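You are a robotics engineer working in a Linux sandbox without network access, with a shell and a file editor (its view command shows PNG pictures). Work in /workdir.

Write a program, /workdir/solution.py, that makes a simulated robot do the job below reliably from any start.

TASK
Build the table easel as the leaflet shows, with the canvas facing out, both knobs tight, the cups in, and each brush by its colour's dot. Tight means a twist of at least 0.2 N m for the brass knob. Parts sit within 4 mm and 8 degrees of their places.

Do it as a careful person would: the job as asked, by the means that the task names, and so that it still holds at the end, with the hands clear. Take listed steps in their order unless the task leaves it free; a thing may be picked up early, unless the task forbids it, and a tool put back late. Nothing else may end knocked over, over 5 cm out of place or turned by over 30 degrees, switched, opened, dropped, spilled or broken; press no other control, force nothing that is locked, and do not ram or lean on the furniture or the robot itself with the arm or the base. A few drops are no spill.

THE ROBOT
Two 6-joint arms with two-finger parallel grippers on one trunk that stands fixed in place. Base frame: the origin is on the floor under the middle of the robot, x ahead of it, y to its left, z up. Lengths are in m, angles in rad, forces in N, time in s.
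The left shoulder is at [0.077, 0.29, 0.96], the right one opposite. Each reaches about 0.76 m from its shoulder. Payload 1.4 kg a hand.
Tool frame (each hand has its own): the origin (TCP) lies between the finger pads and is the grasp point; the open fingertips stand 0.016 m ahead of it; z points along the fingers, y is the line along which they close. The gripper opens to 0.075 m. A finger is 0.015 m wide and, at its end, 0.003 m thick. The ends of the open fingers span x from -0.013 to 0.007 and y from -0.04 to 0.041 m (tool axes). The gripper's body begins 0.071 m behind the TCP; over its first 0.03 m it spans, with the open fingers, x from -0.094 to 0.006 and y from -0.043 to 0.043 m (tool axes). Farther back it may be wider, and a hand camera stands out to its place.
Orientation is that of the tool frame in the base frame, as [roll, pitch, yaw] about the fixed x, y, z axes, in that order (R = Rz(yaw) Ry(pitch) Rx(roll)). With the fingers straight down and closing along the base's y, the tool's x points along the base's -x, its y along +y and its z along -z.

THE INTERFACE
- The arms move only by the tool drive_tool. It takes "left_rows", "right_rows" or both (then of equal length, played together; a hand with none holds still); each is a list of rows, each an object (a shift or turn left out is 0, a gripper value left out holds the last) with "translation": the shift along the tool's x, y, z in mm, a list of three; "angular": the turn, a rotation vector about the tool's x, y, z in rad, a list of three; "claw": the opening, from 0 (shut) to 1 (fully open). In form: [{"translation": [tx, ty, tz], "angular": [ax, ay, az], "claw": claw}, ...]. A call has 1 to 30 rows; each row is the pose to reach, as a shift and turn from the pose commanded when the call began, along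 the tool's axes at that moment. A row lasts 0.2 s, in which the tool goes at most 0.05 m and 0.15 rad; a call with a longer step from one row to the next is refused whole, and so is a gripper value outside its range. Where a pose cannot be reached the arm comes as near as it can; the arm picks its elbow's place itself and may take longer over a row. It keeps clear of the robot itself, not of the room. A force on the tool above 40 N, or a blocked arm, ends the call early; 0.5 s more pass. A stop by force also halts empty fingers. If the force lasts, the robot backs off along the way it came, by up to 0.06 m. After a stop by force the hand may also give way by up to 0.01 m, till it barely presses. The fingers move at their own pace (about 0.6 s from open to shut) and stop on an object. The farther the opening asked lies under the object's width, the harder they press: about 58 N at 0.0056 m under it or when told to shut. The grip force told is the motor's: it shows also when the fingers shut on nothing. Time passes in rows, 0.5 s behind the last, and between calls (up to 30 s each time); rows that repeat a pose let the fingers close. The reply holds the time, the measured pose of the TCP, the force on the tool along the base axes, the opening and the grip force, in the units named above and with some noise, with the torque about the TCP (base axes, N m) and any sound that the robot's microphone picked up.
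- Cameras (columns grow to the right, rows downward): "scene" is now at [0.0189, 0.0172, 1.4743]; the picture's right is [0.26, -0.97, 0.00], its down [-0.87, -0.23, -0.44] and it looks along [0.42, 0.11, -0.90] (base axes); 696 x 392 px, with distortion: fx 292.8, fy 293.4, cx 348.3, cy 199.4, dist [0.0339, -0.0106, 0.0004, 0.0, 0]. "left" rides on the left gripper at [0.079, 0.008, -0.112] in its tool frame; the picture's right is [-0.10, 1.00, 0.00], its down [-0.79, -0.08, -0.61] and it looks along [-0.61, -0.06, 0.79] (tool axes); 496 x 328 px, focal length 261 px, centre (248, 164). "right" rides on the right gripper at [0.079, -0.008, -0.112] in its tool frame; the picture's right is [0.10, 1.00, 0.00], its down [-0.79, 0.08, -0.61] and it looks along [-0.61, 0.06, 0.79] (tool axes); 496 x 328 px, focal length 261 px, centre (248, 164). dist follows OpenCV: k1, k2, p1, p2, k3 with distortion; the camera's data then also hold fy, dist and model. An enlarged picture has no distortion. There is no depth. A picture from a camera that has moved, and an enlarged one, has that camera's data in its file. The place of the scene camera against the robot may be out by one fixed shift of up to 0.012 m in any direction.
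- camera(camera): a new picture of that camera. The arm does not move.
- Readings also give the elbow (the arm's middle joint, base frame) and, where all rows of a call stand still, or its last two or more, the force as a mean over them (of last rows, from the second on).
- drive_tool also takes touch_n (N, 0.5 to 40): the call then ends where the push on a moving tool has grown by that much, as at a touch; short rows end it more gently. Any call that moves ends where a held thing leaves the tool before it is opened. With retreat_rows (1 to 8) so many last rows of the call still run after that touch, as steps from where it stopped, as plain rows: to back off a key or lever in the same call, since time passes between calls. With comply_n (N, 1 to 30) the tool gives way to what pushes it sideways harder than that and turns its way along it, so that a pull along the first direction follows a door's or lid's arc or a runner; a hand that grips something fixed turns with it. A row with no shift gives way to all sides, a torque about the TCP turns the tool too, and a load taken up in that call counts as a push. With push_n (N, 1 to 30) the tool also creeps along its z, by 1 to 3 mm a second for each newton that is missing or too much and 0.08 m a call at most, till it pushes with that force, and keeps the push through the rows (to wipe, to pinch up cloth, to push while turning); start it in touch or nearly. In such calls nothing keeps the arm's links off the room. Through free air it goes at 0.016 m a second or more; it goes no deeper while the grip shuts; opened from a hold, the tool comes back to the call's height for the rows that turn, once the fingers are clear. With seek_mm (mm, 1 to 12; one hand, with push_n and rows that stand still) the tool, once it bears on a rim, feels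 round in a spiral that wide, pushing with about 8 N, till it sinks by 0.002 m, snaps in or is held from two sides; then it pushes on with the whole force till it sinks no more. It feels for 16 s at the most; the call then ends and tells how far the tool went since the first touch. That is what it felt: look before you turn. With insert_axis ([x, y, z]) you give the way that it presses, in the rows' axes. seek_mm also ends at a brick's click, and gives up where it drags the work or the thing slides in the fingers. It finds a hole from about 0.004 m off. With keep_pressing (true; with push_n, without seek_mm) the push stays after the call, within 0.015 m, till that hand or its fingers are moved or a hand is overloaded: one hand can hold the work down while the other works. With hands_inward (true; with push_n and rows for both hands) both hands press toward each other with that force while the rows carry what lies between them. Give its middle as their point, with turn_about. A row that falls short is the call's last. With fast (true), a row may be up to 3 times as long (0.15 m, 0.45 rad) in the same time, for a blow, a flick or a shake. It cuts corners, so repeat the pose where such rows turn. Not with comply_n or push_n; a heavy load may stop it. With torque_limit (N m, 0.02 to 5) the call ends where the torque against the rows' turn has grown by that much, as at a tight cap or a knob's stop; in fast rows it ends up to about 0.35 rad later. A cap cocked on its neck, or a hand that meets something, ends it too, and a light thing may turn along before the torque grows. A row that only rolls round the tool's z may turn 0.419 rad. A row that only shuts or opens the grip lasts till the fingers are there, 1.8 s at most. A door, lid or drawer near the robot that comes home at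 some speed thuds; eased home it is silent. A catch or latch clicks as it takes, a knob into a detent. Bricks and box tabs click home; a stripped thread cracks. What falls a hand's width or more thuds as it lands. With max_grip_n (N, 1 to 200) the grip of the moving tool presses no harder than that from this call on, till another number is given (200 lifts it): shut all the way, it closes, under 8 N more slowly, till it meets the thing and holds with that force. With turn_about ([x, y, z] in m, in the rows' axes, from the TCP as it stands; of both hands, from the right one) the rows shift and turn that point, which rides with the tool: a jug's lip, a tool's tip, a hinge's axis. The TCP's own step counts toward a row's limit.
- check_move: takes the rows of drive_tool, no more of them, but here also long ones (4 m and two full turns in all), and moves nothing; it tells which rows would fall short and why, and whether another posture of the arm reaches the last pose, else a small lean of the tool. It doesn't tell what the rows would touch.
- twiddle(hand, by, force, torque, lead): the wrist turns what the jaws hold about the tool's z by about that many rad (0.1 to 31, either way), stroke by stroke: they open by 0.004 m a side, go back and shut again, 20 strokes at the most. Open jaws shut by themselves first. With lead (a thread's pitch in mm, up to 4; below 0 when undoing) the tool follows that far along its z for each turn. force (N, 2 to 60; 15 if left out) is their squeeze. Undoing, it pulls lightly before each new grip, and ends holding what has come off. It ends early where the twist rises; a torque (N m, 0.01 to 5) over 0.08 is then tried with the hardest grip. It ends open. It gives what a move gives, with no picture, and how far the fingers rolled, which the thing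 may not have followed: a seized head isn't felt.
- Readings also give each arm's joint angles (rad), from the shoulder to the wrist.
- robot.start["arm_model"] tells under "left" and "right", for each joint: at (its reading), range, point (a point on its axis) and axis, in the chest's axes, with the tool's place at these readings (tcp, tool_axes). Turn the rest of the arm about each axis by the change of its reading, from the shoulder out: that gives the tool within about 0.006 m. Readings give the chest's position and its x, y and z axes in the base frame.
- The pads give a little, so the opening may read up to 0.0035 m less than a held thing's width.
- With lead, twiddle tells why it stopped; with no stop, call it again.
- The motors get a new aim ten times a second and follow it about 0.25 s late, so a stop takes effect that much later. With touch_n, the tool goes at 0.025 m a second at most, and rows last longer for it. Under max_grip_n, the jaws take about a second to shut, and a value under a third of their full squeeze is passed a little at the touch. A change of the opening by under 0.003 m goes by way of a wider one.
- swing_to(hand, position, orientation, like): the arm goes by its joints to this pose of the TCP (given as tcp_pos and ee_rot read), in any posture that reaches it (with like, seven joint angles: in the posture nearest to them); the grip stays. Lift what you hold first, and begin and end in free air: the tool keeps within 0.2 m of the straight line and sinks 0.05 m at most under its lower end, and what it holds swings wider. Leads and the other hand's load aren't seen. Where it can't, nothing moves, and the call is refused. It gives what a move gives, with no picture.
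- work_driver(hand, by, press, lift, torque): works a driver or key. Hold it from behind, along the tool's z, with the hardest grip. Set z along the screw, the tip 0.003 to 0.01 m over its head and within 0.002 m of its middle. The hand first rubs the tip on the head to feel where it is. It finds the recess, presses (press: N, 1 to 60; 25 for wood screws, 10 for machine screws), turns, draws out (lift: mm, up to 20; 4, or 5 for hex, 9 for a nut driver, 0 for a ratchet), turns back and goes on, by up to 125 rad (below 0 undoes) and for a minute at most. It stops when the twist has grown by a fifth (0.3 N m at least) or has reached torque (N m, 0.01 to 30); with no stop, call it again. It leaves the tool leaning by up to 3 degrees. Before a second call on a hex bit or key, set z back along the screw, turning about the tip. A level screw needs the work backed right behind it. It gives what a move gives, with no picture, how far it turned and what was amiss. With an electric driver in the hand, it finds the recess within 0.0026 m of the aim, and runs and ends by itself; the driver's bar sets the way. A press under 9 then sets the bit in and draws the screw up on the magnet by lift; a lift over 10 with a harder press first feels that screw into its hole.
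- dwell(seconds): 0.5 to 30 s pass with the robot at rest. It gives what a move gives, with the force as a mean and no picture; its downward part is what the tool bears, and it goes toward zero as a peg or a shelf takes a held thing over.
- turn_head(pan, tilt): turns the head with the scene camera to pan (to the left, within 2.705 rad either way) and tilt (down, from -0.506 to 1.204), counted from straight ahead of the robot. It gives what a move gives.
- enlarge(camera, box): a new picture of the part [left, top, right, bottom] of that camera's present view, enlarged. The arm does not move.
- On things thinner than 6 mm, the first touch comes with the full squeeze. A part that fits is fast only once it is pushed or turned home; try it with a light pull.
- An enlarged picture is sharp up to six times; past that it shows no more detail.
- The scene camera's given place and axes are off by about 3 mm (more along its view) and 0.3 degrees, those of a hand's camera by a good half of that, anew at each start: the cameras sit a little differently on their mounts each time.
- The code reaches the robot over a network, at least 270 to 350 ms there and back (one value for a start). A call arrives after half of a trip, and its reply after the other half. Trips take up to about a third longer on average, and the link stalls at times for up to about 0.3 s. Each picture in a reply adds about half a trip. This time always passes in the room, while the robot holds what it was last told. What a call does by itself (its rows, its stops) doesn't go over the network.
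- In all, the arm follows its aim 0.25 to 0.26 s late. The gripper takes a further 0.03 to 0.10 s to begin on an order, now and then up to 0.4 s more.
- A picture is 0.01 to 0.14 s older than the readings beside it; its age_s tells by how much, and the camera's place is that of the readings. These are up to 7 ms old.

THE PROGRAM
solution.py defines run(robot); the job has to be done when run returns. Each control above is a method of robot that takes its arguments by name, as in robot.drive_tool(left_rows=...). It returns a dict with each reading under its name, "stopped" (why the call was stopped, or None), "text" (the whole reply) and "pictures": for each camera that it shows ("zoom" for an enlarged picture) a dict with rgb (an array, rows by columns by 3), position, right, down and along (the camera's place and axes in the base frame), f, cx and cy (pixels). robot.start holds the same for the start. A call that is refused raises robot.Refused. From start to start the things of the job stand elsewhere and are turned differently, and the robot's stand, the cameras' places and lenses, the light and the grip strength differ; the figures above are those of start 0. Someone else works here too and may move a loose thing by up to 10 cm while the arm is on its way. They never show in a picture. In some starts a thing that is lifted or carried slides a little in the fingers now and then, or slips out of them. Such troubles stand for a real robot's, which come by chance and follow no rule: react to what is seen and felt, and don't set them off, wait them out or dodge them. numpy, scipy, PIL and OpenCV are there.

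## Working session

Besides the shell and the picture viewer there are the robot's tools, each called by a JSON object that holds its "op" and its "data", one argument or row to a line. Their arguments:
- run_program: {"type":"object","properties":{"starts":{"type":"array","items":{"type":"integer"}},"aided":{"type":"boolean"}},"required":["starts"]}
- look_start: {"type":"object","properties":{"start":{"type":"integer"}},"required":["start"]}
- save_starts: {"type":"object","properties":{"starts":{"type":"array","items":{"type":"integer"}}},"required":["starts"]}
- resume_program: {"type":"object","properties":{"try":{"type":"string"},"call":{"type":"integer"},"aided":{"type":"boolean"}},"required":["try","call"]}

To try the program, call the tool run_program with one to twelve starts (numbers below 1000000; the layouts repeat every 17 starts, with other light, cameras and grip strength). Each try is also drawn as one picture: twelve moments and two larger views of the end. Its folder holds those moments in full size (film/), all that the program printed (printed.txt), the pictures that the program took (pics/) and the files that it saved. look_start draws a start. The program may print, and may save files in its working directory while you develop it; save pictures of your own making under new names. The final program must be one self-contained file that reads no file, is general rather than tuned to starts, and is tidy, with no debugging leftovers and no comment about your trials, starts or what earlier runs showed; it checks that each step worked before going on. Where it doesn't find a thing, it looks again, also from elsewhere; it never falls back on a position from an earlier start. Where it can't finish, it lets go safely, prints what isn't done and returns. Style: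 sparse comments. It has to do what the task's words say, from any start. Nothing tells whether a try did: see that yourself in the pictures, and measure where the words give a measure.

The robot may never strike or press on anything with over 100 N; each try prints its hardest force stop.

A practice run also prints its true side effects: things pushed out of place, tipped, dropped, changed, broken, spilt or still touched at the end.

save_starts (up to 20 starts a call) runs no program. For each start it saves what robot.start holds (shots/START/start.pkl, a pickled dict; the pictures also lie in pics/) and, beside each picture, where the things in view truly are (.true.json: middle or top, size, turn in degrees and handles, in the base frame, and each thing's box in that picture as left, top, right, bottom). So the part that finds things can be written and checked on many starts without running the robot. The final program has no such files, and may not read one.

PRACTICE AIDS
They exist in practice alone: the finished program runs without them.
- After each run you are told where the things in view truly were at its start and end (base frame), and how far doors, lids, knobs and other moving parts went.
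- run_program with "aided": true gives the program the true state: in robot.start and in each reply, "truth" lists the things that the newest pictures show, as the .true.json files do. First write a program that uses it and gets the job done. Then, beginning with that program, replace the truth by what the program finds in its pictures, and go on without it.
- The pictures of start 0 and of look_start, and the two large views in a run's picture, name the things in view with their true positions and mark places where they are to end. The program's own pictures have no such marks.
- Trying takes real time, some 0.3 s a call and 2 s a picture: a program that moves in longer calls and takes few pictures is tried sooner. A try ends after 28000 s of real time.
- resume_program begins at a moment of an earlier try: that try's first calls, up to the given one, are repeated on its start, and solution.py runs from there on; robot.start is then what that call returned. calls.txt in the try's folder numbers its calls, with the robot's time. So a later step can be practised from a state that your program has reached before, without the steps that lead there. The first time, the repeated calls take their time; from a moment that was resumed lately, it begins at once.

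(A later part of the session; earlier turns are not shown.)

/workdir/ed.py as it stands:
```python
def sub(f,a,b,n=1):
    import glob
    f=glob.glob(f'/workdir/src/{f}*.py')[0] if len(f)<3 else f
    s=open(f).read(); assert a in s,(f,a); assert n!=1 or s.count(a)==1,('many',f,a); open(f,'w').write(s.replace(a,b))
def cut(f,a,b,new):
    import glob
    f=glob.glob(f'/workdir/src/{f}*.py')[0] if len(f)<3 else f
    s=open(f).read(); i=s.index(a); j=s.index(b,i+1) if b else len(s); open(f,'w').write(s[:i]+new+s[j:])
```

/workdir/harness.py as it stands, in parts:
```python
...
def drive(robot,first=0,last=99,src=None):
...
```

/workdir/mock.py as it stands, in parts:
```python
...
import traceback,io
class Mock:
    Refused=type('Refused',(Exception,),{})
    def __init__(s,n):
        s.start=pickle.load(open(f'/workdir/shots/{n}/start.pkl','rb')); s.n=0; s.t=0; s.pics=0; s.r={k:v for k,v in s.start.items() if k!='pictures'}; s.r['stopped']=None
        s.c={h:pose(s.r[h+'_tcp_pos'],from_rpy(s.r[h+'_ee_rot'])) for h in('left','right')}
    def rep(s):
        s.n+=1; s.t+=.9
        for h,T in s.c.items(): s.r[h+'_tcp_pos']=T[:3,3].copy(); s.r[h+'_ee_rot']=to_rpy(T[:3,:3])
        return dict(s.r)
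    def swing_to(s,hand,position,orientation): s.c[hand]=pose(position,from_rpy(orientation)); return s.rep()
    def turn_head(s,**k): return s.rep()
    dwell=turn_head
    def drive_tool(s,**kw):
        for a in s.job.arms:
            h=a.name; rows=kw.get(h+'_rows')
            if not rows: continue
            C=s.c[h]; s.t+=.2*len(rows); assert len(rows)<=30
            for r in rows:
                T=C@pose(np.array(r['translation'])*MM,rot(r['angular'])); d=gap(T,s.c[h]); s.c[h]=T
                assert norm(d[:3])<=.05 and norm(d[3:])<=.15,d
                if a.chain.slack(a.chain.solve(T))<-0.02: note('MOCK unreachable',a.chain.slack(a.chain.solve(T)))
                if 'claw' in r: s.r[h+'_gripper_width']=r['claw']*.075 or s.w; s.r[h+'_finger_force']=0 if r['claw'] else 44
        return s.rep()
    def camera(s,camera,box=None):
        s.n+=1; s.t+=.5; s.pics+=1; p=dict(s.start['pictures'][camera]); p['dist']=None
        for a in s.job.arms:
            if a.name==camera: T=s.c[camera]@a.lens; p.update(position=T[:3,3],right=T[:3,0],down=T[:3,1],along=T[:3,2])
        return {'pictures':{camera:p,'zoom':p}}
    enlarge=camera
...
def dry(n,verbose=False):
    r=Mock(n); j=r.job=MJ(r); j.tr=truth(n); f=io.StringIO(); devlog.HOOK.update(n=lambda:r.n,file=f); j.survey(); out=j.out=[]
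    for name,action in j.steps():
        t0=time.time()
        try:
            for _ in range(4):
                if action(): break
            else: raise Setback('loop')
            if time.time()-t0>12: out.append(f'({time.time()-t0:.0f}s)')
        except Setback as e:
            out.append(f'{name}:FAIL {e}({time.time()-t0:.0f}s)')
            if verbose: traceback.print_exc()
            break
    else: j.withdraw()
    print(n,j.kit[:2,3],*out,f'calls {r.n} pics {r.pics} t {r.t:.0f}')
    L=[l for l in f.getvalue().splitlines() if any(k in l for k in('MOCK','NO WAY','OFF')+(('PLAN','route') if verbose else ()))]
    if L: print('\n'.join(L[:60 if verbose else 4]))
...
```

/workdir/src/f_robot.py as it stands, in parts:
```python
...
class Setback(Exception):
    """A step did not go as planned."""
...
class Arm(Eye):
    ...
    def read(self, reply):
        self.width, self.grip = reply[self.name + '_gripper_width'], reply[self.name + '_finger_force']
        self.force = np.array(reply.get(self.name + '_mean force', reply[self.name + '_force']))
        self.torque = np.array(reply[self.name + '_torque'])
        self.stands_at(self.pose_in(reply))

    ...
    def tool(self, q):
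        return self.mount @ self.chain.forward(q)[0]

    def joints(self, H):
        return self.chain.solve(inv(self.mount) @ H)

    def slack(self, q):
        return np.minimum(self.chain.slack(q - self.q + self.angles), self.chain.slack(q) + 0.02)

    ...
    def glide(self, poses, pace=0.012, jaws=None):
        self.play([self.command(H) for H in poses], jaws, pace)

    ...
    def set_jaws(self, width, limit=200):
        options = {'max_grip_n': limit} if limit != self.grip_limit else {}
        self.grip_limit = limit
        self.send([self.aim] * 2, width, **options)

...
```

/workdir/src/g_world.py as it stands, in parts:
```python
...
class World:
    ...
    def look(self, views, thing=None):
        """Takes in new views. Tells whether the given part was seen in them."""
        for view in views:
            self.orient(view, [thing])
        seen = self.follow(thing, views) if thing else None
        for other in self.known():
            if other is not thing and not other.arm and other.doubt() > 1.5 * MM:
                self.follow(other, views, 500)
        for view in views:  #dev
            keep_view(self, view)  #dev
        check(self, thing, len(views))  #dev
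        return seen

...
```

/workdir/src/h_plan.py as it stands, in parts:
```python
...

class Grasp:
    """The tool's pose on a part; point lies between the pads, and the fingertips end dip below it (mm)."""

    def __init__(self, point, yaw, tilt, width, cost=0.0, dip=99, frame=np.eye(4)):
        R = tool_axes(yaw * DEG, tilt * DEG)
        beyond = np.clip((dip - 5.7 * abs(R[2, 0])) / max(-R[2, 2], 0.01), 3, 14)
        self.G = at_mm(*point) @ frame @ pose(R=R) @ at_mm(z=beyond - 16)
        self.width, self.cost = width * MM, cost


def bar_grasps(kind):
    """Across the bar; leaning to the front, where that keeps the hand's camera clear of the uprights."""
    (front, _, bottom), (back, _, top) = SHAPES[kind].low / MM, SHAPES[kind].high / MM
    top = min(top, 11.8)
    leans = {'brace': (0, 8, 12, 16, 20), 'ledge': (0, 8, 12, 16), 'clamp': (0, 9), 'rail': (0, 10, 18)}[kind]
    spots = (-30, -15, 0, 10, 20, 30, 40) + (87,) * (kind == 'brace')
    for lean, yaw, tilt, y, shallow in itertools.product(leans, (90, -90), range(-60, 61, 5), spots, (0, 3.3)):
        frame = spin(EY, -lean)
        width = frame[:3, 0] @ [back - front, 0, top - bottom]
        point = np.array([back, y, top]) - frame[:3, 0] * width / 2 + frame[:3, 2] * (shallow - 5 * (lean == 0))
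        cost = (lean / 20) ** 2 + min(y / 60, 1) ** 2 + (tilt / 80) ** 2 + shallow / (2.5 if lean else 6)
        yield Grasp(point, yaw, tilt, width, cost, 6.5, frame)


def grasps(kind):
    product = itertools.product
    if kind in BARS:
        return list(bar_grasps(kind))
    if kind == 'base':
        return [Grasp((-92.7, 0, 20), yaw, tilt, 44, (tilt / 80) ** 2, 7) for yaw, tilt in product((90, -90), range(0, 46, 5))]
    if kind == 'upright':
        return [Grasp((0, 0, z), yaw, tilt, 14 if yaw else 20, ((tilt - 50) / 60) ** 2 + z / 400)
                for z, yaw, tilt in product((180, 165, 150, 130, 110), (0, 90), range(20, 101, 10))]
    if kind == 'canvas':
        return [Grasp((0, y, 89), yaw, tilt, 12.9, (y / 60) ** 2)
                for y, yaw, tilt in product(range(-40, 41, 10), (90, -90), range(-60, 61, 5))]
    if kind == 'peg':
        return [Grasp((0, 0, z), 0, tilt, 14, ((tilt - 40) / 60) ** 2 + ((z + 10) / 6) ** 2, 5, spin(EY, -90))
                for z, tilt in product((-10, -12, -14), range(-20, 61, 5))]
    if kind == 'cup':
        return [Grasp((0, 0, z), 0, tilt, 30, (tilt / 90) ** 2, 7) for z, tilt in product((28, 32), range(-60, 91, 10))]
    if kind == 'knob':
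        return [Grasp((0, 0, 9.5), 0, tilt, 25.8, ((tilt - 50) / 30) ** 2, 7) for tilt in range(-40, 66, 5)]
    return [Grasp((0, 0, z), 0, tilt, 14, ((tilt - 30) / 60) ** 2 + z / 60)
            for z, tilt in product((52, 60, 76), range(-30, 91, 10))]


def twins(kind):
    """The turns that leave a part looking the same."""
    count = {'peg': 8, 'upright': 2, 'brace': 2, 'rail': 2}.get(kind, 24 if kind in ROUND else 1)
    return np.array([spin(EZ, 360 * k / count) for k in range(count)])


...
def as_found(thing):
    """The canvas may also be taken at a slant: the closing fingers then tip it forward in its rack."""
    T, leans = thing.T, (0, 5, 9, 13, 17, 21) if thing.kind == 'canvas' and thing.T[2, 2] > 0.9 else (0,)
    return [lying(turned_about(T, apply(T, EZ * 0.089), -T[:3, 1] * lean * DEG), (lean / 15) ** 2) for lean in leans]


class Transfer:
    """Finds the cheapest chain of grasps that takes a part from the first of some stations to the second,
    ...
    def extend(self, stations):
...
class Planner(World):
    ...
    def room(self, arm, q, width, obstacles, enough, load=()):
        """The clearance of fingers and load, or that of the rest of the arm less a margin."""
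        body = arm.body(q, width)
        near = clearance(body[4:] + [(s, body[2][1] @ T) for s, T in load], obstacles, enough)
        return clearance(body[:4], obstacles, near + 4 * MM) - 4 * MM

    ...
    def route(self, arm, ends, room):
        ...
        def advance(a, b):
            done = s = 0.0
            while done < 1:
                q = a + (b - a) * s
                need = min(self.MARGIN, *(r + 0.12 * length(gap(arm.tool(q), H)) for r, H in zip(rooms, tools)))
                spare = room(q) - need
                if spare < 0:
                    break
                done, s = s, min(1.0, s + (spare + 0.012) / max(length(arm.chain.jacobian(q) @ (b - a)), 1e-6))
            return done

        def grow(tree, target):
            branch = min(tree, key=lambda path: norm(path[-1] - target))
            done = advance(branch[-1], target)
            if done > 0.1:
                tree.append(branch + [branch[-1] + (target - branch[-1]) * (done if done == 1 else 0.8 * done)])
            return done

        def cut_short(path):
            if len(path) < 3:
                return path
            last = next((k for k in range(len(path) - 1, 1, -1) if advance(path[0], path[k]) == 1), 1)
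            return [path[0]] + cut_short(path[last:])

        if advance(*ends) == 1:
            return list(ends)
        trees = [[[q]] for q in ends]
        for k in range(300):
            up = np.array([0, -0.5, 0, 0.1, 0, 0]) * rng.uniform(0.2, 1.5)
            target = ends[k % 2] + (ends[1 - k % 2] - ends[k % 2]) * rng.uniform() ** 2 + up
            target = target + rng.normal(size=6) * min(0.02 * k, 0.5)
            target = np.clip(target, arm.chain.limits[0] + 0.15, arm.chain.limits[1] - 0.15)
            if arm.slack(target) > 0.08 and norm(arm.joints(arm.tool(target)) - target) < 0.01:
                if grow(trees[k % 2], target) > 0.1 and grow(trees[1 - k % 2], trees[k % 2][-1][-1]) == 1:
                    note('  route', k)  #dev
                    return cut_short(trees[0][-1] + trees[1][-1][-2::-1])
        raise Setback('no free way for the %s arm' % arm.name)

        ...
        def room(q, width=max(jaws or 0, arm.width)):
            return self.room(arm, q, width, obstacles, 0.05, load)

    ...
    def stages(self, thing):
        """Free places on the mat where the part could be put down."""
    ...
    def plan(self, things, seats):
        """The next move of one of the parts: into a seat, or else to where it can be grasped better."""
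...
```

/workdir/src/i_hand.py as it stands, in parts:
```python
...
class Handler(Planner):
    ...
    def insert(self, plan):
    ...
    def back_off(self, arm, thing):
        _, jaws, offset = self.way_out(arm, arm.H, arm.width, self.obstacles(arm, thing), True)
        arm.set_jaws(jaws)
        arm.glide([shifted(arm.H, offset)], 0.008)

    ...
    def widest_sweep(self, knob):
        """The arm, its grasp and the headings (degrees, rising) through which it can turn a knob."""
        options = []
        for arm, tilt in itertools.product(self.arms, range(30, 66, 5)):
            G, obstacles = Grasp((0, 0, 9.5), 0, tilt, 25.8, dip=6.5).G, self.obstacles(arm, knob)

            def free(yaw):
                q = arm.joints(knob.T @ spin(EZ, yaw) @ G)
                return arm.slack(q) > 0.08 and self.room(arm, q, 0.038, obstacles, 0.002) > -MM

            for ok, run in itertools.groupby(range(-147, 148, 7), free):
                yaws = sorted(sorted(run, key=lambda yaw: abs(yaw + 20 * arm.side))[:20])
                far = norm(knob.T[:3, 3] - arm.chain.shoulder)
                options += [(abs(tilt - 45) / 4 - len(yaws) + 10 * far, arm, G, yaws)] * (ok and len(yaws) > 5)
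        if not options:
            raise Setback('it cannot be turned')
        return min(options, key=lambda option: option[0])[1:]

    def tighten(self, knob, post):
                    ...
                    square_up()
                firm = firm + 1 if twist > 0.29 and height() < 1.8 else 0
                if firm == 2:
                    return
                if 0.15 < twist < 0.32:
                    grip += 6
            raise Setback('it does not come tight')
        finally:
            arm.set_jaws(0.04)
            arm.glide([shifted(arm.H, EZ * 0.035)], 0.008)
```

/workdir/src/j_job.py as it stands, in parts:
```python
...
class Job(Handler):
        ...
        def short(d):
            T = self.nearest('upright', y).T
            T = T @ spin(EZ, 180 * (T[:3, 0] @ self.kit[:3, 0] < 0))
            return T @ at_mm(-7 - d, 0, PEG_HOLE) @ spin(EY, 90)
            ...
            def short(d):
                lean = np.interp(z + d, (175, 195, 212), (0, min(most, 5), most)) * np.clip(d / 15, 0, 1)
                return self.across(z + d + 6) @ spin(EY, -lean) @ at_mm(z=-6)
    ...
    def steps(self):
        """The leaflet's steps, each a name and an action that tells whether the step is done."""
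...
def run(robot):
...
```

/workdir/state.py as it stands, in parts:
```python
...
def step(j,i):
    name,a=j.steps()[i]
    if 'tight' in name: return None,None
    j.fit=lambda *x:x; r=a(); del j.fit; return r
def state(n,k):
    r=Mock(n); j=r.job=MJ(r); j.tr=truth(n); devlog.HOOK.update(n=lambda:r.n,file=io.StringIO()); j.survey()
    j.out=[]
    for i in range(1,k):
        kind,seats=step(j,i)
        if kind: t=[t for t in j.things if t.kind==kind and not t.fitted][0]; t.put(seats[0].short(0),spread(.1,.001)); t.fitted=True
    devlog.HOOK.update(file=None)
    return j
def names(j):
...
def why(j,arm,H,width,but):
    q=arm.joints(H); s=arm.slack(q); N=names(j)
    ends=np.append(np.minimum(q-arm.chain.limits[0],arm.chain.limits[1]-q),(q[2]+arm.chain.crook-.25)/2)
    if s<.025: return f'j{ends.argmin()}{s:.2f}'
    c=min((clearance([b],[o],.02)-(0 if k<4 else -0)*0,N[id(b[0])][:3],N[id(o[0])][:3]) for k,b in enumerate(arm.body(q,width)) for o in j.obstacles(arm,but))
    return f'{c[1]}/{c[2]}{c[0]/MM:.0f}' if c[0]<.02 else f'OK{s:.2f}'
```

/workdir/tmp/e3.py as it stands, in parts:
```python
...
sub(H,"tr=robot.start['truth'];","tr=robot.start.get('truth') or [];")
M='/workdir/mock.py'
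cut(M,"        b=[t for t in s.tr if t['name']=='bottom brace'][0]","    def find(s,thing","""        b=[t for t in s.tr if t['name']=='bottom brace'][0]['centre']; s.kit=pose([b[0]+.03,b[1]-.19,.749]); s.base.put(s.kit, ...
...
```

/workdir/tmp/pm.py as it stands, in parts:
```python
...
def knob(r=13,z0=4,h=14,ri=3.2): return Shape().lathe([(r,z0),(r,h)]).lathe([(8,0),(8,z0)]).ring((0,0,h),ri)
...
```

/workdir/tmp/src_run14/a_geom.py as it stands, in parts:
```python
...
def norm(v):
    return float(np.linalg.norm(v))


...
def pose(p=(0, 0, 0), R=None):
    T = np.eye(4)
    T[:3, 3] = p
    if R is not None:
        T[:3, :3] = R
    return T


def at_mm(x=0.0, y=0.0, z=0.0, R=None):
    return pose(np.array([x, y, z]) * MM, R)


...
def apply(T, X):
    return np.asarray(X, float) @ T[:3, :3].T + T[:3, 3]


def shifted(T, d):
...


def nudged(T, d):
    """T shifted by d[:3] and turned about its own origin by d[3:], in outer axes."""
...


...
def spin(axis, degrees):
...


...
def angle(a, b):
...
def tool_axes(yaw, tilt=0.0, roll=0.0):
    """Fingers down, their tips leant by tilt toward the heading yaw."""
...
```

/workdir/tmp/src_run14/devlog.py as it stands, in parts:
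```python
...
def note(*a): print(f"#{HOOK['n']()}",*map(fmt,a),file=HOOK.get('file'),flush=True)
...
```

```bash
cd /workdir && python - <<'EOF'
from ed import *
M='/workdir/mock.py'
sub(M,"class Mock:","WEIGHTS.update({k:0 for k in SHAPES})\nclass Mock:")
EOF
(python mock.py 0 1 2 & python mock.py 3 5 6; wait) 2>&1 | cut -c1-420
```

```text
Traceback (most recent call last):
  File "/workdir/mock.py", line 80, in <module>
    for n in sys.argv[1:]: dry(int(n),len(sys.argv)==2)
                           ~~~^^^^^^^^^^^^^^^^^^^^^^^^^
  File "/workdir/mock.py", line 68, in dry
    if action(): break
       ~~~~~~^^
  File "/workdir/src/j_job.py", line 125, in <lambda>
    fit(side + 'knob', 'knob', self.knob_seats, y), (side + 'knob tight', lambda y=y: tighten(y)))],
                                                                                      ~~~~~~~^^^
  File "/workdir/src/j_job.py", line 111, in tighten
    self.tighten(self.nearest('knob', y), self.nearest('upright', y))
    ~~~~~~~~~~~~^^^^^^^^^^^^^^^^^^^^^^^^^^^^^^^^^^^^^^^^^^^^^^^^^^^^^
  File "/workdir/src/i_hand.py", line 233, in tighten
    arm, G, yaws = self.widest_sweep(knob)
                   ~~~~~~~~~~~~~~~~~^^^^^^
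  File "/workdir/mock.py", line 53, in widest_sweep
    def widest_sweep(s,k): r=Job.widest_sweep(s,k); s.robot.w=.025; s.knob=k; s.out.append(f'turn:{r[0].name[0]}{r[2][0]}..{r[2][-1]}/{angle(r[1][:3,2],-EZ)/DEG:.0f}'); s.robot.r[r[0].name+'_torque']=[0,0,.33]; return r
                             ~~~~~~~~~~~~~~~~^^^^^
  File "/workdir/src/i_hand.py", line 215, in widest_sweep
    options += [(abs(tilt - 45) / 4 - len(yaws) + 10 * far, arm, G, yaws)] * (ok and len(yaws) > 5)
               ~~~~~~~~~~~~~~~~~~~~~~~~~~~~~~~~~~~~~~~~~~~~~~~~~~~~~~~~~~~~^~~~~~~~~~~~~~~~~~~~~~~~
TypeError: can't multiply sequence by non-int of type 'numpy.bool'
3 [0.47 0.05] upr:r1.4 upr:r1.3 bra:l2.1 peg:r2.4 peg:r2.2 right peg:FAIL no free way for the right arm(3s) calls 154 pics 58 t 307
Traceback (most recent call last):
  File "/workdir/mock.py", line 80, in <module>
    for n in sys.argv[1:]: dry(int(n),len(sys.argv)==2)
                           ~~~^^^^^^^^^^^^^^^^^^^^^^^^^
  File "/workdir/mock.py", line 68, in dry
    if action(): break
       ~~~~~~^^
  File "/workdir/src/j_job.py", line 125, in <lambda>
    fit(side + 'knob', 'knob', self.knob_seats, y), (side + 'knob tight', lambda y=y: tighten(y)))],
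                                                                                      ~~~~~~~^^^
  File "/workdir/src/j_job.py", line 111, in tighten
    self.tighten(self.nearest('knob', y), self.nearest('upright', y))
    ~~~~~~~~~~~~^^^^^^^^^^^^^^^^^^^^^^^^^^^^^^^^^^^^^^^^^^^^^^^^^^^^^
  File "/workdir/src/i_hand.py", line 233, in tighten
    arm, G, yaws = self.widest_sweep(knob)
                   ~~~~~~~~~~~~~~~~~^^^^^^
  File "/workdir/mock.py", line 53, in widest_sweep
    def widest_sweep(s,k): r=Job.widest_sweep(s,k); s.robot.w=.025; s.knob=k; s.out.append(f'turn:{r[0].name[0]}{r[2][0]}..{r[2][-1]}/{angle(r[1][:3,2],-EZ)/DEG:.0f}'); s.robot.r[r[0].name+'_torque']=[0,0,.33]; return r
                             ~~~~~~~~~~~~~~~~^^^^^
  File "/workdir/src/i_hand.py", line 215, in widest_sweep
    options += [(abs(tilt - 45) / 4 - len(yaws) + 10 * far, arm, G, yaws)] * (ok and len(yaws) > 5)
               ~~~~~~~~~~~~~~~~~~~~~~~~~~~~~~~~~~~~~~~~~~~~~~~~~~~~~~~~~~~~^~~~~~~~~~~~~~~~~~~~~~~~
TypeError: can't multiply sequence by non-int of type 'numpy.bool'
```

```bash
cd /workdir && python - <<'EOF'
from ed import *
sub('i',"""                far = norm(knob.T[:3, 3] - arm.chain.shoulder)
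                options += [(abs(tilt - 45) / 4 - len(yaws) + 10 * far, arm, G, yaws)] * (ok and len(yaws) > 5)
""","""                if ok and len(yaws) > 5:
                    far = norm(knob.T[:3, 3] - arm.chain.shoulder)
                    options.append((abs(tilt - 45) / 4 - len(yaws) + 10 * far, arm, G, yaws))
""")
EOF
cat > tmp/p5.py <<'EOF'
import sys; sys.path.insert(0,'/workdir')
from state import *
def dbg(n,k):
    j=state(n,k); N=names(j); R=j.route
    def route(arm,ends,room):
        try: return R(arm,ends,room)
        except Setback:
            for s in np.linspace(0,1,11):
                q=ends[0]+(ends[1]-ends[0])*s; print(q,arm.tool(q)[:3,3],round(room(q)/MM,1),why(j,arm,arm.tool(q),arm.width,None))
            raise
    j.route=route
    try: j.steps()[k][1]()
    except Setback as e: print(e)
dbg(3,5); dbg(1,16)
EOF
python tmp/p5.py | cut -c1-200
```

```text
#19 PLAN right 2.24 [-10.0 0.0 -20.4] z [6.4 5.4 -5.4] jaws 30.00 seat 0.00 
#23    reach [-0.2 -0.1 0.0]
#24 gripped 14.00 14.00 44 [0.4 -0.3 0.2]
#25   lift [0.2 0.1 0.0 0.0 -0.0 -0.0]
[ 0.36   -0.0288  1.2453 -1.8823 -0.2284 -0.2807] [ 0.3197 -0.2299  0.801 ] 16.9 OK0.24
[ 0.379   0.0228  1.2097 -1.931  -0.193  -0.3445] [ 0.3325 -0.2102  0.8022] 9.9 OK0.27
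[ 0.398   0.0744  1.1741 -1.9797 -0.1575 -0.4082] [ 0.3445 -0.19    0.8035] 8.6 OK0.31
[ 0.4171  0.1259  1.1385 -2.0283 -0.1221 -0.4719] [ 0.3554 -0.1696  0.8049] 4.5 fin/cup15
[ 0.4361  0.1775  1.1028 -2.077  -0.0867 -0.5356] [ 0.3652 -0.149   0.8063] 4.5 fin/cup8
[ 0.4551  0.2291  1.0672 -2.1257 -0.0512 -0.5993] [ 0.3739 -0.1283  0.8077] 15.9 fin/cup16
[ 0.4741  0.2806  1.0316 -2.1744 -0.0158 -0.663 ] [ 0.3814 -0.1076  0.8091] 17.5 fin/bas19
[ 0.4932  0.3322  0.996  -2.2231  0.0196 -0.7267] [ 0.3877 -0.087   0.8105] 11.6 fin/bas12
[ 0.5122  0.3837  0.9603 -2.2718  0.0551 -0.7904] [ 0.3927 -0.0667  0.8118] 11.8 fin/bas12
[ 0.5312  0.4353  0.9247 -2.3205  0.0905 -0.8542] [ 0.3964 -0.0466  0.813 ] 13.9 fin/bas14
[ 0.5503  0.4869  0.8891 -2.3692  0.1259 -0.9179] [ 0.3989 -0.027   0.814 ] 14.6 fin/bas15
#32   rub 1.00 0.00 left 1.00 [0.2 0.1 0.0 0.0 0.0 0.0] F [0.4 -0.3 0.2] lag [-0.0 -0.0 -0.0 0.0 0.0 0.0]
#33   rub 1.00 0.00 left 1.00 [0.2 0.1 0.0 0.0 -0.0 -0.0] F [0.4 -0.3 0.2] lag [-0.0 -0.0 -0.0 0.0 0.0 0.0]
no free way for the right arm
#19 PLAN right 1.95 [-1.3 0.0 61.5] z [3.2 5.6 -7.7] jaws 24.00 seat 0.00 
#19   route 15
#22    reach [0.1 -0.0 -0.0]
#23 gripped 14.00 14.00 44 [1.1 -0.4 -0.4]
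#24   lift [-0.0 0.0 0.0 -0.0 -0.0 -0.0]
#25   route 19
#29   doubt 0.00
#30    reach [0.0 0.0 -0.0]
#32   hover 27.03 [-0.0 -0.0 0.0 0.0 -0.0 -0.0]
#33   rub 17.00 0.00 left 17.02 [-0.0 -0.0 0.0 -0.0 0.0 -0.0] F [1.1 -0.4 -0.4] lag [-0.0 0.0 -0.0 -0.0 0.0 0.0]
#34   rub 13.02 0.00 left 13.05 [-0.0 -0.0 0.0 0.0 -0.0 -0.0] F [1.1 -0.4 -0.4] lag [-0.0 0.0 -0.0 -0.0 -0.0 -0.0]
#35   rub 1.10 0.00 left 1.12 [-0.0 -0.0 0.0 0.0 -0.0 -0.0] F [1.1 -0.4 -0.4] lag [-0.0 0.0 -0.0 -0.0 0.0 -0.0]
#36   rub 1.00 0.00 left 1.03 [-0.0 -0.0 0.0 0.0 -0.0 -0.0] F [1.1 -0.4 -0.4] lag [-0.0 0.0 -0.0 -0.0 -0.0 -0.0]
#37   rub 1.00 0.00 left 1.03 [-0.0 -0.0 0.0 -0.0 0.0 -0.0] F [1.1 -0.4 -0.4] lag [-0.0 0.0 -0.0 -0.0 -0.0 -0.0]
#38   rub 1.00 0.00 left 1.03 [-0.0 -0.0 0.0 -0.0 0.0 -0.0] F [1.1 -0.4 -0.4] lag [0.0 0.0 0.0 -0.0 -0.0 -0.0]
#39   rub 1.03 0.00 left 1.05 [-0.0 -0.0 0.0 0.0 -0.0 -0.0] F [1.1 -0.4 -0.4] lag [0.0 0.0 -0.0 -0.0 -0.0 0.0]
#41   in? True 1.05 [-0.0 -0.0 0.0 0.0 -0.0 -0.0]
#45 RESULT red [0.0 0.0 0.0 0.0 0.0 0.0]
```

```bash
cd /workdir && python - <<'EOF'
from ed import *
cut('h',"        if advance(*ends) == 1:","        raise Setback('no free way","""        care = 1.0
        if advance(*ends) == 1:
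            return list(ends)
        trees = [[[q]] for q in ends]
        for k in range(1500):
            tree, other, care = trees[k % 2], trees[1 - k % 2], min(1, 120 / (k + 1))
            q = tree[rng.integers(len(tree))][-1]
            H = shifted(arm.tool(q + (other[0][0] - q) * rng.uniform() ** 2), EZ * 0.25 * rng.uniform(0.2, 1) ** 2)
            scatter = min(0.03 * k, 1.5) * rng.uniform()
            target = arm.joints(nudged(H, rng.normal(size=6) * np.repeat([0.08, 0.4], 3) * scatter))
            if arm.slack(target) > 0.06 and grow(tree, target) > 0.1 and grow(other, tree[-1][-1]) == 1:
                note('  route', k)  #dev
                return cut_short(trees[0][-1] + trees[1][-1][-2::-1])
""")
sub('h',"spare = room(q) - need\n","spare = room(q) - min(need, max(need * care, 5 * MM))\n")
sub('h',"""        if advance(*ends) == 1:
            return list(ends)
        trees""","""        if advance(*ends) == 1:
            return list(ends)
        trees""")
sub('/workdir/mock.py',"if any(k in l for k in","if ('route' in l and int(l.split()[-1])>120) or any(k in l for k in")
EOF
(python mock.py 0 1 2 4 7 8 9 10 11 & python mock.py 3 5 6 12 13 14 15 16; wait) 2>&1 | cut -c1-420
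```

```text
3 [0.47 0.05] upr:r1.4 upr:r1.3 bra:l2.1 peg:r2.4 peg:r2.2 led:l2.4 can:r1.8 cla:l3.7 rai:l1.1 kno:r1.5 turn:l-84..49/45 kno:r1.4 turn:r-28..98/45 cup:r0.9 cup:r0.9 red:r2.1 yel:r2.0 gre:r1.6 blu:r1.6 calls 639 pics 224 t 1340
#117   route 154
#235   route 130
5 [0.47 0.  ] upr:r1.3 upr:r1.3 bra:l2.7 peg:r2.6 peg:r2.4 led:l2.4 can:r1.8 cla:l1.3 rai:l1.2 kno:r1.5 turn:l-91..42/45 kno:r1.4 turn:r-42..91/45 cup:r1.0 right cup:FAIL no grasp serves(8s) calls 496 pics 169 t 1062
#207   route 269
6 [0.37 0.15] upr:l1.3 upr:l1.4 bra:l1.9 peg:l3.2> peg:l2.1 peg:r3.0> peg:r2.3 led:l2.0 can:r1.5 cla:l1.5 rai:l0.8 kno:l1.4 turn:l-84..49/45 kno:l1.5 turn:l-91..42/45 cup:r0.8 cup:r0.9 red:r2.1 yel:r2.1 gre:r1.6 blu:r1.6 calls 662 pics 237 t 1368
#130   route 289
#174   route 335
#525   route 129
#553   route 182
12 [0.42 0.  ] upr:r1.3 upr:r1.2 bra:l2.7 peg:r2.6> peg:r2.4 peg:r2.5> peg:r2.2 led:l2.2 can:r1.6 cla:l2.5> cla:l1.4 (25s) rai:l0.9 kno:r1.6 turn:l-91..42/45 kno:r1.6 turn:r-42..91/45 cup:r0.9 cup:r0.8 red:r2.0 yel:r1.9 gre:r1.5 blu:r1.5 calls 682 pics 244 t 1408
#240   route 212
13 [0.52 0.  ] upr:r1.4 upr:r1.3 bra:l4.1 peg:r2.4 peg:r2.2 led:l3.0 can:r3.2 cla:l2.8> cla:l2.3 (26s) rai:l1.6 kno:r1.5 turn:l-84..35/45 kno:r1.5 turn:r-35..84/45 cup:r0.9 cup:r1.0 red:r2.1 yel:r2.0 gre:r1.7 blu:r1.7 calls 669 pics 234 t 1391
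#136   route 123
#298   route 127
#500 MOCK unreachable -0.05
#503   route 127
14 [0.52 0.1 ] upr:l1.5 upr:r1.5 bra:l2.7 peg:r2.5 peg:r2.3 led:l2.8 can:r3.6 cla:l2.8 rai:l1.5 kno:l1.6 turn:l-84..49/45 kno:r1.5 turn:l-91..28/50 cup:l0.9 cup:r1.0 red:r2.2 yel:r2.1 gre:r1.7 blu:r1.7 calls 645 pics 225 t 1351
#19   route 123
#207   route 178
#475 MOCK unreachable -0.05
15 [0.47 0.05] upr:r1.4 upr:r1.3 bra:l2.1 peg:r2.5 peg:r2.2 led:l2.4 can:r1.8 cla:l3.7 rai:l1.1 kno:r1.6 turn:l-84..49/45 kno:r1.5 turn:r-28..98/45 cup:r0.9 cup:r1.0 red:r2.1 yel:r2.0 gre:r1.6 blu:r1.6 calls 639 pics 224 t 1344
#108   route 134
#235   route 130
16 [0.42 0.  ] upr:r1.3 upr:r1.2 bra:l2.7 peg:r2.6> peg:l2.3 peg:r2.6> peg:r2.2 led:l2.3 can:r1.6 cla:r3.0 rai:l0.9 kno:r1.6 turn:l-91..42/45 kno:r1.8 turn:r-42..91/45 cup:r0.8 cup:r0.8 red:r2.0 yel:r1.9 gre:r1.5 blu:r1.5 calls 670 pics 237 t 1400
#127   route 158
#242   route 212
0 [0.52 0.1 ] upr:l1.5 upr:r1.5 bra:l2.7 peg:l2.5 peg:r2.3 led:l2.8 can:r3.6 cla:l2.8 rai:l1.5 kno:l1.6 turn:l-84..49/45 kno:r1.5 turn:l-91..28/50 cup:l1.0 cup:r1.0 red:r2.2 yel:r2.1 gre:r1.7 blu:r1.7 calls 639 pics 225 t 1331
#19   route 123
#206   route 178
#473 MOCK unreachable -0.05
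1 [0.42 0.  ] upr:r1.3 upr:r1.2 bra:l2.7 peg:r2.6> peg:r2.4 peg:r2.5> peg:r2.2 led:l2.2 can:r1.6 cla:l2.5> cla:l1.4 (26s) rai:l0.9 kno:r1.5 turn:l-91..42/45 kno:r1.5 turn:r-42..91/45 cup:r0.7 cup:r0.8 red:r2.0 yel:r1.9 gre:r1.5 blu:r1.5 calls 679 pics 244 t 1396
#168   route 137
#237   route 212
#340   route 158
#523   route 151
2 [0.57 0.  ] bas:l1.3 upr:r1.5 upr:r1.4 bra:l5.1 (12s) peg:r2.4 peg:r2.2 led:l3.1 can:r3.5 cla:l2.5> cla:l2.4 (21s) rai:l1.7 kno:r1.6 turn:l-84..28/45 kno:r2.7 turn:r-28..84/45 cup:r1.0 cup:r1.0 red:r2.2 yel:r2.1 gre:r1.8 blu:r1.8 calls 676 pics 235 t 1392
#311   route 121
#412 MOCK unreachable -0.04
#414 MOCK unreachable -0.03
#515   route 132
4 [0.47 0.  ] upr:r1.3 upr:r1.3 bra:l2.7 peg:r2.6 peg:r2.4 led:l2.4 can:r1.8 cla:l2.2 rai:l1.2 kno:r1.5 turn:l-91..42/45 kno:r1.5 turn:r-42..91/45 cup:r1.0 cup:r0.8 red:r2.0 yel:r1.9 gre:r1.6 blu:r1.6 calls 636 pics 223 t 1345
#144   route 129
#208   route 265
7 [0.52 0.1 ] upr:l1.5 upr:r1.5 bra:l2.7 peg:r2.5 peg:r2.3 led:l2.8 can:r3.6 cla:l3.3 rai:l1.5 kno:l1.7 turn:l-84..49/45 kno:r1.5 turn:l-84..21/45 cup:l1.0 cup:r1.0 red:r2.2 yel:r2.1 gre:r1.7 blu:r1.7 calls 649 pics 226 t 1351
#19   route 123
#206   route 178
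#479 MOCK unreachable -0.04
#481 MOCK unreachable -0.03
8 [0.42 0.05] upr:r1.4 upr:r1.3 bra:l2.0 peg:r2.7> peg:l2.4 peg:r2.5> peg:r2.2 led:l2.1 can:r1.6 cla:l2.4> cla:l1.5 (26s) rai:l0.9 kno:l1.6 turn:l-84..49/45 kno:r1.5 turn:r-35..98/45 cup:r0.7 cup:r0.9 red:r2.0 yel:r1.9 gre:r1.6 blu:r1.5 calls 676 pics 244 t 1384
#169   route 139
#238   route 212
#257   route 177
#424   route 159
9 [0.47 0.15] upr:l1.3 upr:l1.4 bra:l2.1 peg:l2.4 peg:r2.3 led:l2.2 can:r2.4 cla:l1.9 rai:l1.2 kno:l1.6 turn:l-84..49/45 kno:r1.5 turn:l-91..42/45 cup:l0.9 cup:l1.0 red:r2.2 yel:l1.9 gre:r1.7 blu:r1.7 calls 629 pics 223 t 1316
#107   route 134
#462   route 123
#517   route 143
#546   route 175
10 [0.42 0.05] upr:r1.4 upr:r1.3 bra:l2.0 peg:r3.0> peg:l2.3 peg:r2.5> peg:r2.4 (13s) led:l2.1 can:r1.6 cla:l2.3> cla:l1.5 (24s) rai:l0.9 kno:l1.5 turn:l-84..49/45 kno:r1.5 turn:r-35..98/45 cup:r0.8 cup:r0.9 red:r2.0 yel:r1.9 gre:r1.6 blu:r1.5 calls 688 pics 244 t 1421
#179   route 149
#262   route 179
#428   route 159
11 [0.52 0.1 ] upr:l1.5 upr:r1.5 bra:l2.7 peg:r2.5 peg:r2.3 led:l2.8 can:r3.6 cla:l2.8 rai:l1.5 kno:l1.6 turn:l-84..49/45 kno:r1.5 turn:l-91..28/50 cup:l0.9 cup:r1.0 red:r2.2 yel:r2.1 gre:r1.7 blu:r1.7 calls 643 pics 225 t 1342
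#19   route 123
#205   route 178
#473 MOCK unreachable -0.05
```

```bash
cd /workdir && python - <<'EOF'
from ed import *
sub('i',"""            arm.set_jaws(0.04)
            arm.glide([shifted(arm.H, EZ * 0.035)], 0.008)
""","""            self.back_off(arm, knob)
""")
EOF
python mock.py 0 | grep route | awk '{printf "%s ",$3}'; cat > tmp/p6.py <<'EOF'
import sys; sys.path.insert(0,'/workdir')
from state import *
j=state(5,14)
for t in j.things:
    if t.kind=='cup': print(apply(inv(j.kit),t.middle),t.T[:3,2])
t=[t for t in j.things if t.kind=='cup' and t.T[2,2]<.5][0]
kind,seats=step(j,14)
tr=Transfer(j,t,[as_found(t),seats]); st=j.stages(t); tr.extend(st)
tilt=[round(angle(s[0].short(0)[:3,2],EZ)/DEG) for s in st]
for h,(a,g) in enumerate(tr.holds):
    if a.side<0: print(a.name,g.G[:3,3],round(math.atan2(g.G[0,2],-g.G[2,2])/DEG),tr.least[:2,h],[int(np.isfinite(tr.least[2:,h][np.array(tilt)==k]).sum()) for k in (0,90,180)])
EOF
python tmp/p6.py
```

```text
123 0 34 10 0 60 41 9 51 15 3 19 17 178 19 105 28 37 19 3 1 0 69 17 6 6 65 51 7 20 73 12 17 0 [-0.214 -0.177  0.006] [-0.9992  0.0349 -0.0175]
[-0.056 -0.224  0.02 ] [0. 0. 1.]
right [0.0103 0.     0.0339] -60 [0.3731    inf] [0, 122, 0]
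right [0.0091 0.     0.0357] -50 [0.4248 0.7115] [0, 124, 0]
right [0.0075 0.     0.0369] -40 [0.4528 0.6393] [168, 118, 0]
right [0.0056 0.     0.0377] -30 [0.4862 0.6425] [157, 109, 0]
right [0.0036 0.     0.038 ] -20 [0.5436 0.6043] [143, 93, 0]
right [0.0017 0.     0.0377] -10 [1.0822 0.5996] [134, 54, 0]
right [0.    0.    0.037] 0 [   inf 0.5045] [130, 30, 0]
right [-0.0017  0.      0.0377] 10 [   inf 0.4994] [129, 0, 0]
right [-0.0036  0.      0.038 ] 20 [   inf 0.4994] [136, 0, 0]
right [-0.0056  0.      0.0377] 30 [   inf 0.4994] [168, 0, 0]
right [-0.0075  0.      0.0369] 40 [   inf 0.4994] [193, 0, 0]
right [-0.0091  0.      0.0357] 50 [1.6598 0.4994] [212, 83, 0]
right [-0.0103  0.      0.0339] 60 [0.6321 0.4994] [226, 116, 0]
right [-0.0105  0.      0.0318] 70 [0.7937 0.4994] [236, 122, 0]
right [-0.0079  0.      0.0294] 80 [   inf 0.5976] [243, 109, 0]
right [-0.002  0.     0.028] 90 [inf inf] [111, 97, 0]
right [0.0103 0.     0.0379] -60 [0.3753    inf] [0, 123, 0]
right [0.0091 0.     0.0397] -50 [0.4285 0.7115] [169, 124, 0]
right [0.0075 0.     0.0409] -40 [0.4582 0.6393] [168, 118, 0]
right [0.0056 0.     0.0417] -30 [0.494  0.6425] [157, 108, 0]
right [0.0036 0.     0.042 ] -20 [0.5568 0.6043] [143, 91, 0]
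right [0.0017 0.     0.0417] -10 [0.7859 0.6047] [134, 53, 0]
right [0.    0.    0.041] 0 [   inf 0.5084] [130, 28, 0]
right [-0.0017  0.      0.0417] 10 [   inf 0.4994] [129, 0, 0]
right [-0.0036  0.      0.042 ] 20 [   inf 0.4994] [136, 0, 0]
right [-0.0056  0.      0.0417] 30 [   inf 0.4994] [168, 0, 0]
right [-0.0075  0.      0.0409] 40 [   inf 0.4994] [193, 0, 0]
right [-0.0091  0.      0.0397] 50 [1.601  0.4994] [212, 81, 0]
right [-0.0103  0.      0.0379] 60 [0.6248 0.4994] [226, 118, 0]
right [-0.0105  0.      0.0358] 70 [0.696  0.4994] [236, 123, 0]
right [-0.0079  0.      0.0334] 80 [   inf 0.5976] [243, 109, 0]
right [-0.002  0.     0.032] 90 [inf inf] [111, 97, 0]
```

```bash
cd /workdir && python - <<'EOF'
from ed import *
sub('h',"""        return [Grasp((0, 0, z), 0, tilt, 30, (tilt / 90) ** 2, 7) for z, tilt in product((28, 32), range(-60, 91, 10))]""",
"""        return [Grasp((0, 0, z), 0, tilt, 30, (tilt / 120) ** 2 + abs(z - 31) / 12, dip)
                for (z, dip), tilt in product(((31, 10), (34, 7.5), (20, 12)), range(-100, 101, 5))]""")
EOF
cat > tmp/p6.py <<'EOF'
import sys; sys.path.insert(0,'/workdir')
from state import *
j=state(5,14)
t=[t for t in j.things if t.kind=='cup' and t.T[2,2]<.5][0]
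kind,seats=step(j,14); a=j.arms[1]
for tilt in range(-100,101,10):
    g=Grasp((0,0,31),0,tilt,30,0,10)
    print(tilt,*[f'{why(j,a,t.T@spin(EZ,r)@g.G,.04,t):>11}' for r in (0,30,150,180,210,330)],'||',*[f'{why(j,a,seats[0].short(0)@spin(EZ,r)@g.G,.035,t):>11}' for r in (-120,-90,-60,0,60,90)])
t0=time.time(); p=j.plan([t],seats); print(p.cost,p.arm.name,p.grasp.G[:3,2],inv(j.kit)@p.seat.short(0),time.time()-t0)
EOF
python tmp/p6.py
```

```text
-100     j3-1.77     j3-1.43   fin/TAB-9   fin/TAB-0   fin/TAB-9     j3-1.58 ||     j5-1.02     j5-0.77     j3-1.95     j3-1.19     j3-1.18     j3-1.19
-90     j3-1.67     j3-1.73   fin/TAB-9    cam/TRU0   fin/TAB-9     j3-1.63 ||     j5-1.08     j5-1.08     j3-0.96     j3-1.05     j3-1.06     j3-1.05
-80     j3-1.56     j3-1.69   fin/TAB-9   cam/TRU-9   fin/TAB-9     j3-1.68 ||     j5-1.01     j5-0.74  WRI/TAB-25     j3-0.90     j3-0.95     j3-0.91
-70     j3-1.59     j3-1.66   fin/TAB-9   fin/TAB-0   fin/TAB-9     j3-1.51 ||     j5-0.94     j5-0.48  PAL/bra-19     j3-0.76     j3-0.83     j3-0.77
-60     j3-1.61     j3-1.63     j2-0.06    fin/TAB3   fin/TAB-6     j3-1.43 ||     j5-0.88     j5-0.30  PAL/led-27     j3-0.63     j3-0.71     j3-0.64
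-50     j3-1.65     j3-1.62     j3-0.26    PAL/TRU4   PAL/TRU-7     j3-1.35 ||     j5-0.84     j5-0.20  WRI/cla-27     j3-0.51     j3-0.60     j3-0.52
-40     j3-1.70     j3-1.63     j3-1.18      j20.02  PAL/TRU-16     j3-1.27 ||     j5-0.81     j5-0.16  WRI/rai-27     j3-0.39     j3-0.48     j3-0.40
-30     j3-1.77     j3-1.65     j1-2.86     j2-0.02  WRI/TRU-27     j3-1.18 ||     j5-0.79     j5-0.15  WRI/kno-27     j3-0.28     j3-0.35     j3-0.29
-20     j3-1.84     j3-1.70     j3-1.31      j20.00  WRI/TRU-17     j3-2.11 ||     j5-0.79     j5-0.17  WRI/cla-23     j3-0.17     j3-0.23     j3-0.18
-10     j3-1.87     j3-1.73     j3-1.18     j3-0.17  FOR/TRU-17     j3-2.11 ||     j5-0.80     j5-0.20  WRI/rai-26  PAL/cla-26     j6-0.12    fin/bas5
0     j3-1.43     j3-1.50     j3-1.68     j3-1.61     j3-1.51     j3-1.38 ||     j5-0.81     j5-0.24  WRI/rai-21  WRI/upr-30   PAL/can-7    fin/bas5
10  FOR/TRU-13  fin/TAB-18     j3-0.44     j3-2.40     j3-2.06     j3-0.25 ||     j5-0.84     j5-0.30   WRI/rai-9  WRI/rai-13   WRI/rai-7   WRI/rai-4
20  FOR/TRU-16  fin/TAB-15     j3-0.48     j3-2.39     j3-2.08     j3-0.23 ||     j5-0.86     j5-0.37   fin/can-6    fin/can2   fin/can-2   WRI/rai-1
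30  WRI/TRU-17  WRI/TRU-16     j3-0.59     j3-2.30     j3-2.04     j3-0.42 ||     j5-0.89     j5-0.45   fin/can-1    fin/bas5    fin/bas5   WRI/rai-1
40  WRI/TRU-17  WRI/TRU-17     j3-0.72     j3-2.19     j3-1.97     j3-0.67 ||     j5-0.92     j5-0.54     j5-0.06    fin/bas5    fin/bas5   WRI/rai-1
50  WRI/TRU-17  WRI/TRU-16     j3-0.84     j3-2.09     j3-1.90     j3-0.87 ||     j5-0.95     j5-0.64     j3-0.31    fin/bas5    fin/bas5   WRI/rai-5
60  WRI/TRU-17  WRI/TRU-17     j3-0.94     j3-2.00     j3-1.87     j3-0.80 ||     j5-0.99     j3-0.75     j3-0.53    fin/bas5    fin/bas5   cam/bas-9
70     j5-0.09  PAL/TRU-15     j3-1.03     j3-1.95     j3-1.88     j5-0.31 ||     j5-1.02     j3-0.89     j3-0.71   cam/TAB-4   cam/MAT-4  cam/bas-14
80     j5-0.20   fin/TAB-9     j3-1.11     j3-1.91     j3-1.92     j5-0.51 ||     j3-1.07     j3-1.03     j3-0.93  cam/TAB-25     j3-0.04  cam/TAB-26
90     j5-0.31     j5-0.00     j3-1.20     j3-1.33     j3-1.98     j5-0.71 ||     j3-1.18     j3-1.18     j3-1.16     j3-0.13     j3-0.39     j3-0.15
100     j5-0.42     j5-0.06     j3-1.30     j3-1.35     j3-1.16     j5-0.89 ||     j3-1.30     j3-1.32     j3-1.38     j3-0.62     j3-0.67     j3-0.61
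#18   detour 1 [0, np.int64(194)] [4.5 1.4] 964
#18   detour 2 [0, np.int64(138)] [4.5 1.4] 992
#18   detour 3 [0, np.int64(198)] [4.5 1.4] 1047
#18   detour 5 [0, np.int64(60)] [4.8 1.3] 1121
#18   detour 6 [0, np.int64(77)] [4.5 1.4] 1153
#18   detour 8 [0, np.int64(35)] [4.5 1.4] 1246
#18   detour 12 [0, np.int64(59)] [4.6 1.4] 1418
#18   detour 13 [0, np.int64(175)] [4.6 1.4] 1474
#18   detour 14 [0, np.int64(136)] [4.5 1.5] 1502
#18   detour 16 [0, np.int64(171)] [4.6 1.4] 1601
#18   detour 17 [0, np.int64(154)] [4.6 1.5] 1698
#18   detour 19 [0, np.int64(54)] [4.5 1.7] 1756
#18   detour 21 [0, np.int64(130)] [5.0 1.4] 1882
#18   detour 23 [0, np.int64(107)] [4.5 1.4] 1937
#18   detour 24 [0, np.int64(13)] [4.8 1.4] 1997
#18   detour 25 [0, np.int64(39)] [4.5 1.8] 2026
#18   detour 26 [0, np.int64(191)] [4.6 1.5] 2091
#18   detour 27 [0, np.int64(46)] [4.6 1.4] 2232
#18   detour 28 [0, np.int64(49)] [4.6 1.5] 2362
#18   detour 29 [0, np.int64(38)] [4.6 1.4] 2470
#18   detour 30 [0, np.int64(75)] [4.6 1.5] 2552
#18   detour 33 [0, np.int64(41)] [4.7 1.4] 2711
4.511899065072884 right [-1.  0. -0.] [[-0.      0.5    -0.866  -0.1127]
 [-0.     -0.866  -0.5    -0.24  ]
 [-1.      0.      0.      0.0149]
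 [ 0.      0.      0.      1.    ]] 14.127790689468384
```

```bash
cd /workdir && python - <<'EOF'
from ed import *
cut('h','class Grasp:','def bar_grasps','''class Grasp:
    """The tool's pose on a part. Point lies between the pads; their tips end dip below it and at most deep past it (mm)."""

    def __init__(self, point, yaw, tilt, width, cost=0.0, dip=99, frame=np.eye(4), deep=14):
        R = tool_axes(yaw * DEG, tilt * DEG)
        beyond = np.clip((dip - 5.7 * abs(R[2, 0])) / max(-R[2, 2], 0.01), 3, deep)
        self.G = at_mm(*point) @ frame @ pose(R=R) @ at_mm(z=beyond - 16)
        self.width, self.cost = width * MM, cost


''')
cut('h',"    if kind == 'upright':\n","    if kind == 'canvas'","""    if kind == 'upright':
        return [Grasp((0, 0, z), yaw, tilt, 14 if yaw else 20, min(abs(tilt - 50) / 60, 1) ** 2 + z / 400 + (deep < 14), deep=deep)
                for z, yaw, tilt, deep in product((180, 165, 150, 130, 110), (0, 90), range(-130, 131, 10), (14, 4.5))]
""")
cut('h',"    if kind == 'cup':\n","    if kind == 'knob'","""    if kind == 'cup':
        return [Grasp((0, 0, z), 0, tilt, 30, (tilt / 120) ** 2 + abs(z - 31) / 30, dip, deep=9)
                for (z, dip), tilt in product(((31, 10), (20, 12), (10, 8)), range(-140, 141, 5))]
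""")
cut('h',"    return [Grasp((0, 0, z), 0, tilt, 14, ((tilt - 30)","def twins","""    return [Grasp((0, 0, z), 0, tilt, 14, min(abs(tilt - 30) / 60, 1) ** 2 + z / 60 + (deep < 14), deep=deep)
            for z, tilt, deep in product((52, 60, 76), range(-130, 131, 10), (14, 4.5))]


""")
EOF
python tmp/p6.py | tail -8; cat > build.py <<'EOF'
"""python build.py [out]: the self-contained program"""
import glob,re,sys
text=''.join(open(f).read().rstrip('\n')+'\n' for f in sorted(glob.glob('/workdir/src/[a-z]_*.py')))
text='\n'.join(l for l in text.split('\n') if not l.rstrip().endswith('#dev'))
text=re.sub(r'\n{4,}','\n\n\n',text)
compile(text,'solution','exec'); assert 'note(' not in text and 'keep_view' not in text
open(sys.argv[1] if len(sys.argv)>1 else '/workdir/solution.py','w').write(text); print(text.count('\n'),'lines')
EOF
python build.py tmp/sol.py; cat > stub.py <<'EOF'
import sys
a=sys.argv[1:]
open('/workdir/solution.py','w').write(f"import sys; sys.path.insert(0,'/workdir')\nfrom harness import *\ndef run(robot): drive(robot,{','.join(a)})\n")
EOF
python mock.py 5 2 | cut -c1-400
```

```text
100     j5-0.42     j5-0.06     j3-1.30     j3-1.35     j3-1.16     j5-0.89 ||     j3-1.30     j3-1.32     j3-1.38     j3-0.62     j3-0.67     j3-0.61
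#18   detour 2 [0, np.int64(194)] [1.5 1.5] 1641
#18   detour 3 [0, np.int64(165)] [2.2 1.3] 1726
#18   detour 4 [0, np.int64(200)] [3.7 1.5] 1913
1.533618557973642 right [-0.9962  0.      0.0872] [[-0.      0.2588 -0.9659 -0.0957]
 [-0.     -0.9659 -0.2588 -0.3448]
 [-1.      0.      0.      0.0149]
 [ 0.      0.      0.      1.    ]] 11.870852947235107
2224 lines
5 [0.47 0.  ] upr:r1.3 upr:r1.3 bra:l2.7 peg:r2.6 peg:r2.4 led:l2.4 can:r1.8 cla:l1.3 rai:l1.2 kno:r1.5 turn:l-91..42/45 kno:r1.4 turn:r-42..91/45 cup:r1.1 cup:r1.6> cup:r1.5 (13s) red:r2.0 yel:r1.9 gre:r1.6 blu:r1.6 calls 649 pics 230 t 1350
#207   route 269
#475   route 122
2 [0.57 0.  ] bas:l1.3 upr:r1.5 upr:r1.4 bra:l5.1 (12s) peg:r2.4 peg:r2.2 led:l3.1 can:r3.5 cla:l2.5> cla:l2.4 (21s) rai:l1.7 kno:r1.6 turn:l-84..28/45 kno:r2.7 turn:r-28..84/45 cup:r1.1 cup:r1.1 red:r2.2 yel:r2.1 gre:r1.8 blu:r1.8 calls 676 pics 235 t 1391
#311   route 121
#573   route 135
```

```bash
cd /workdir && python stub.py 0 99 && cat solution.py
```

```text
import sys; sys.path.insert(0,'/workdir')
from harness import *
def run(robot): drive(robot,0,99)
```

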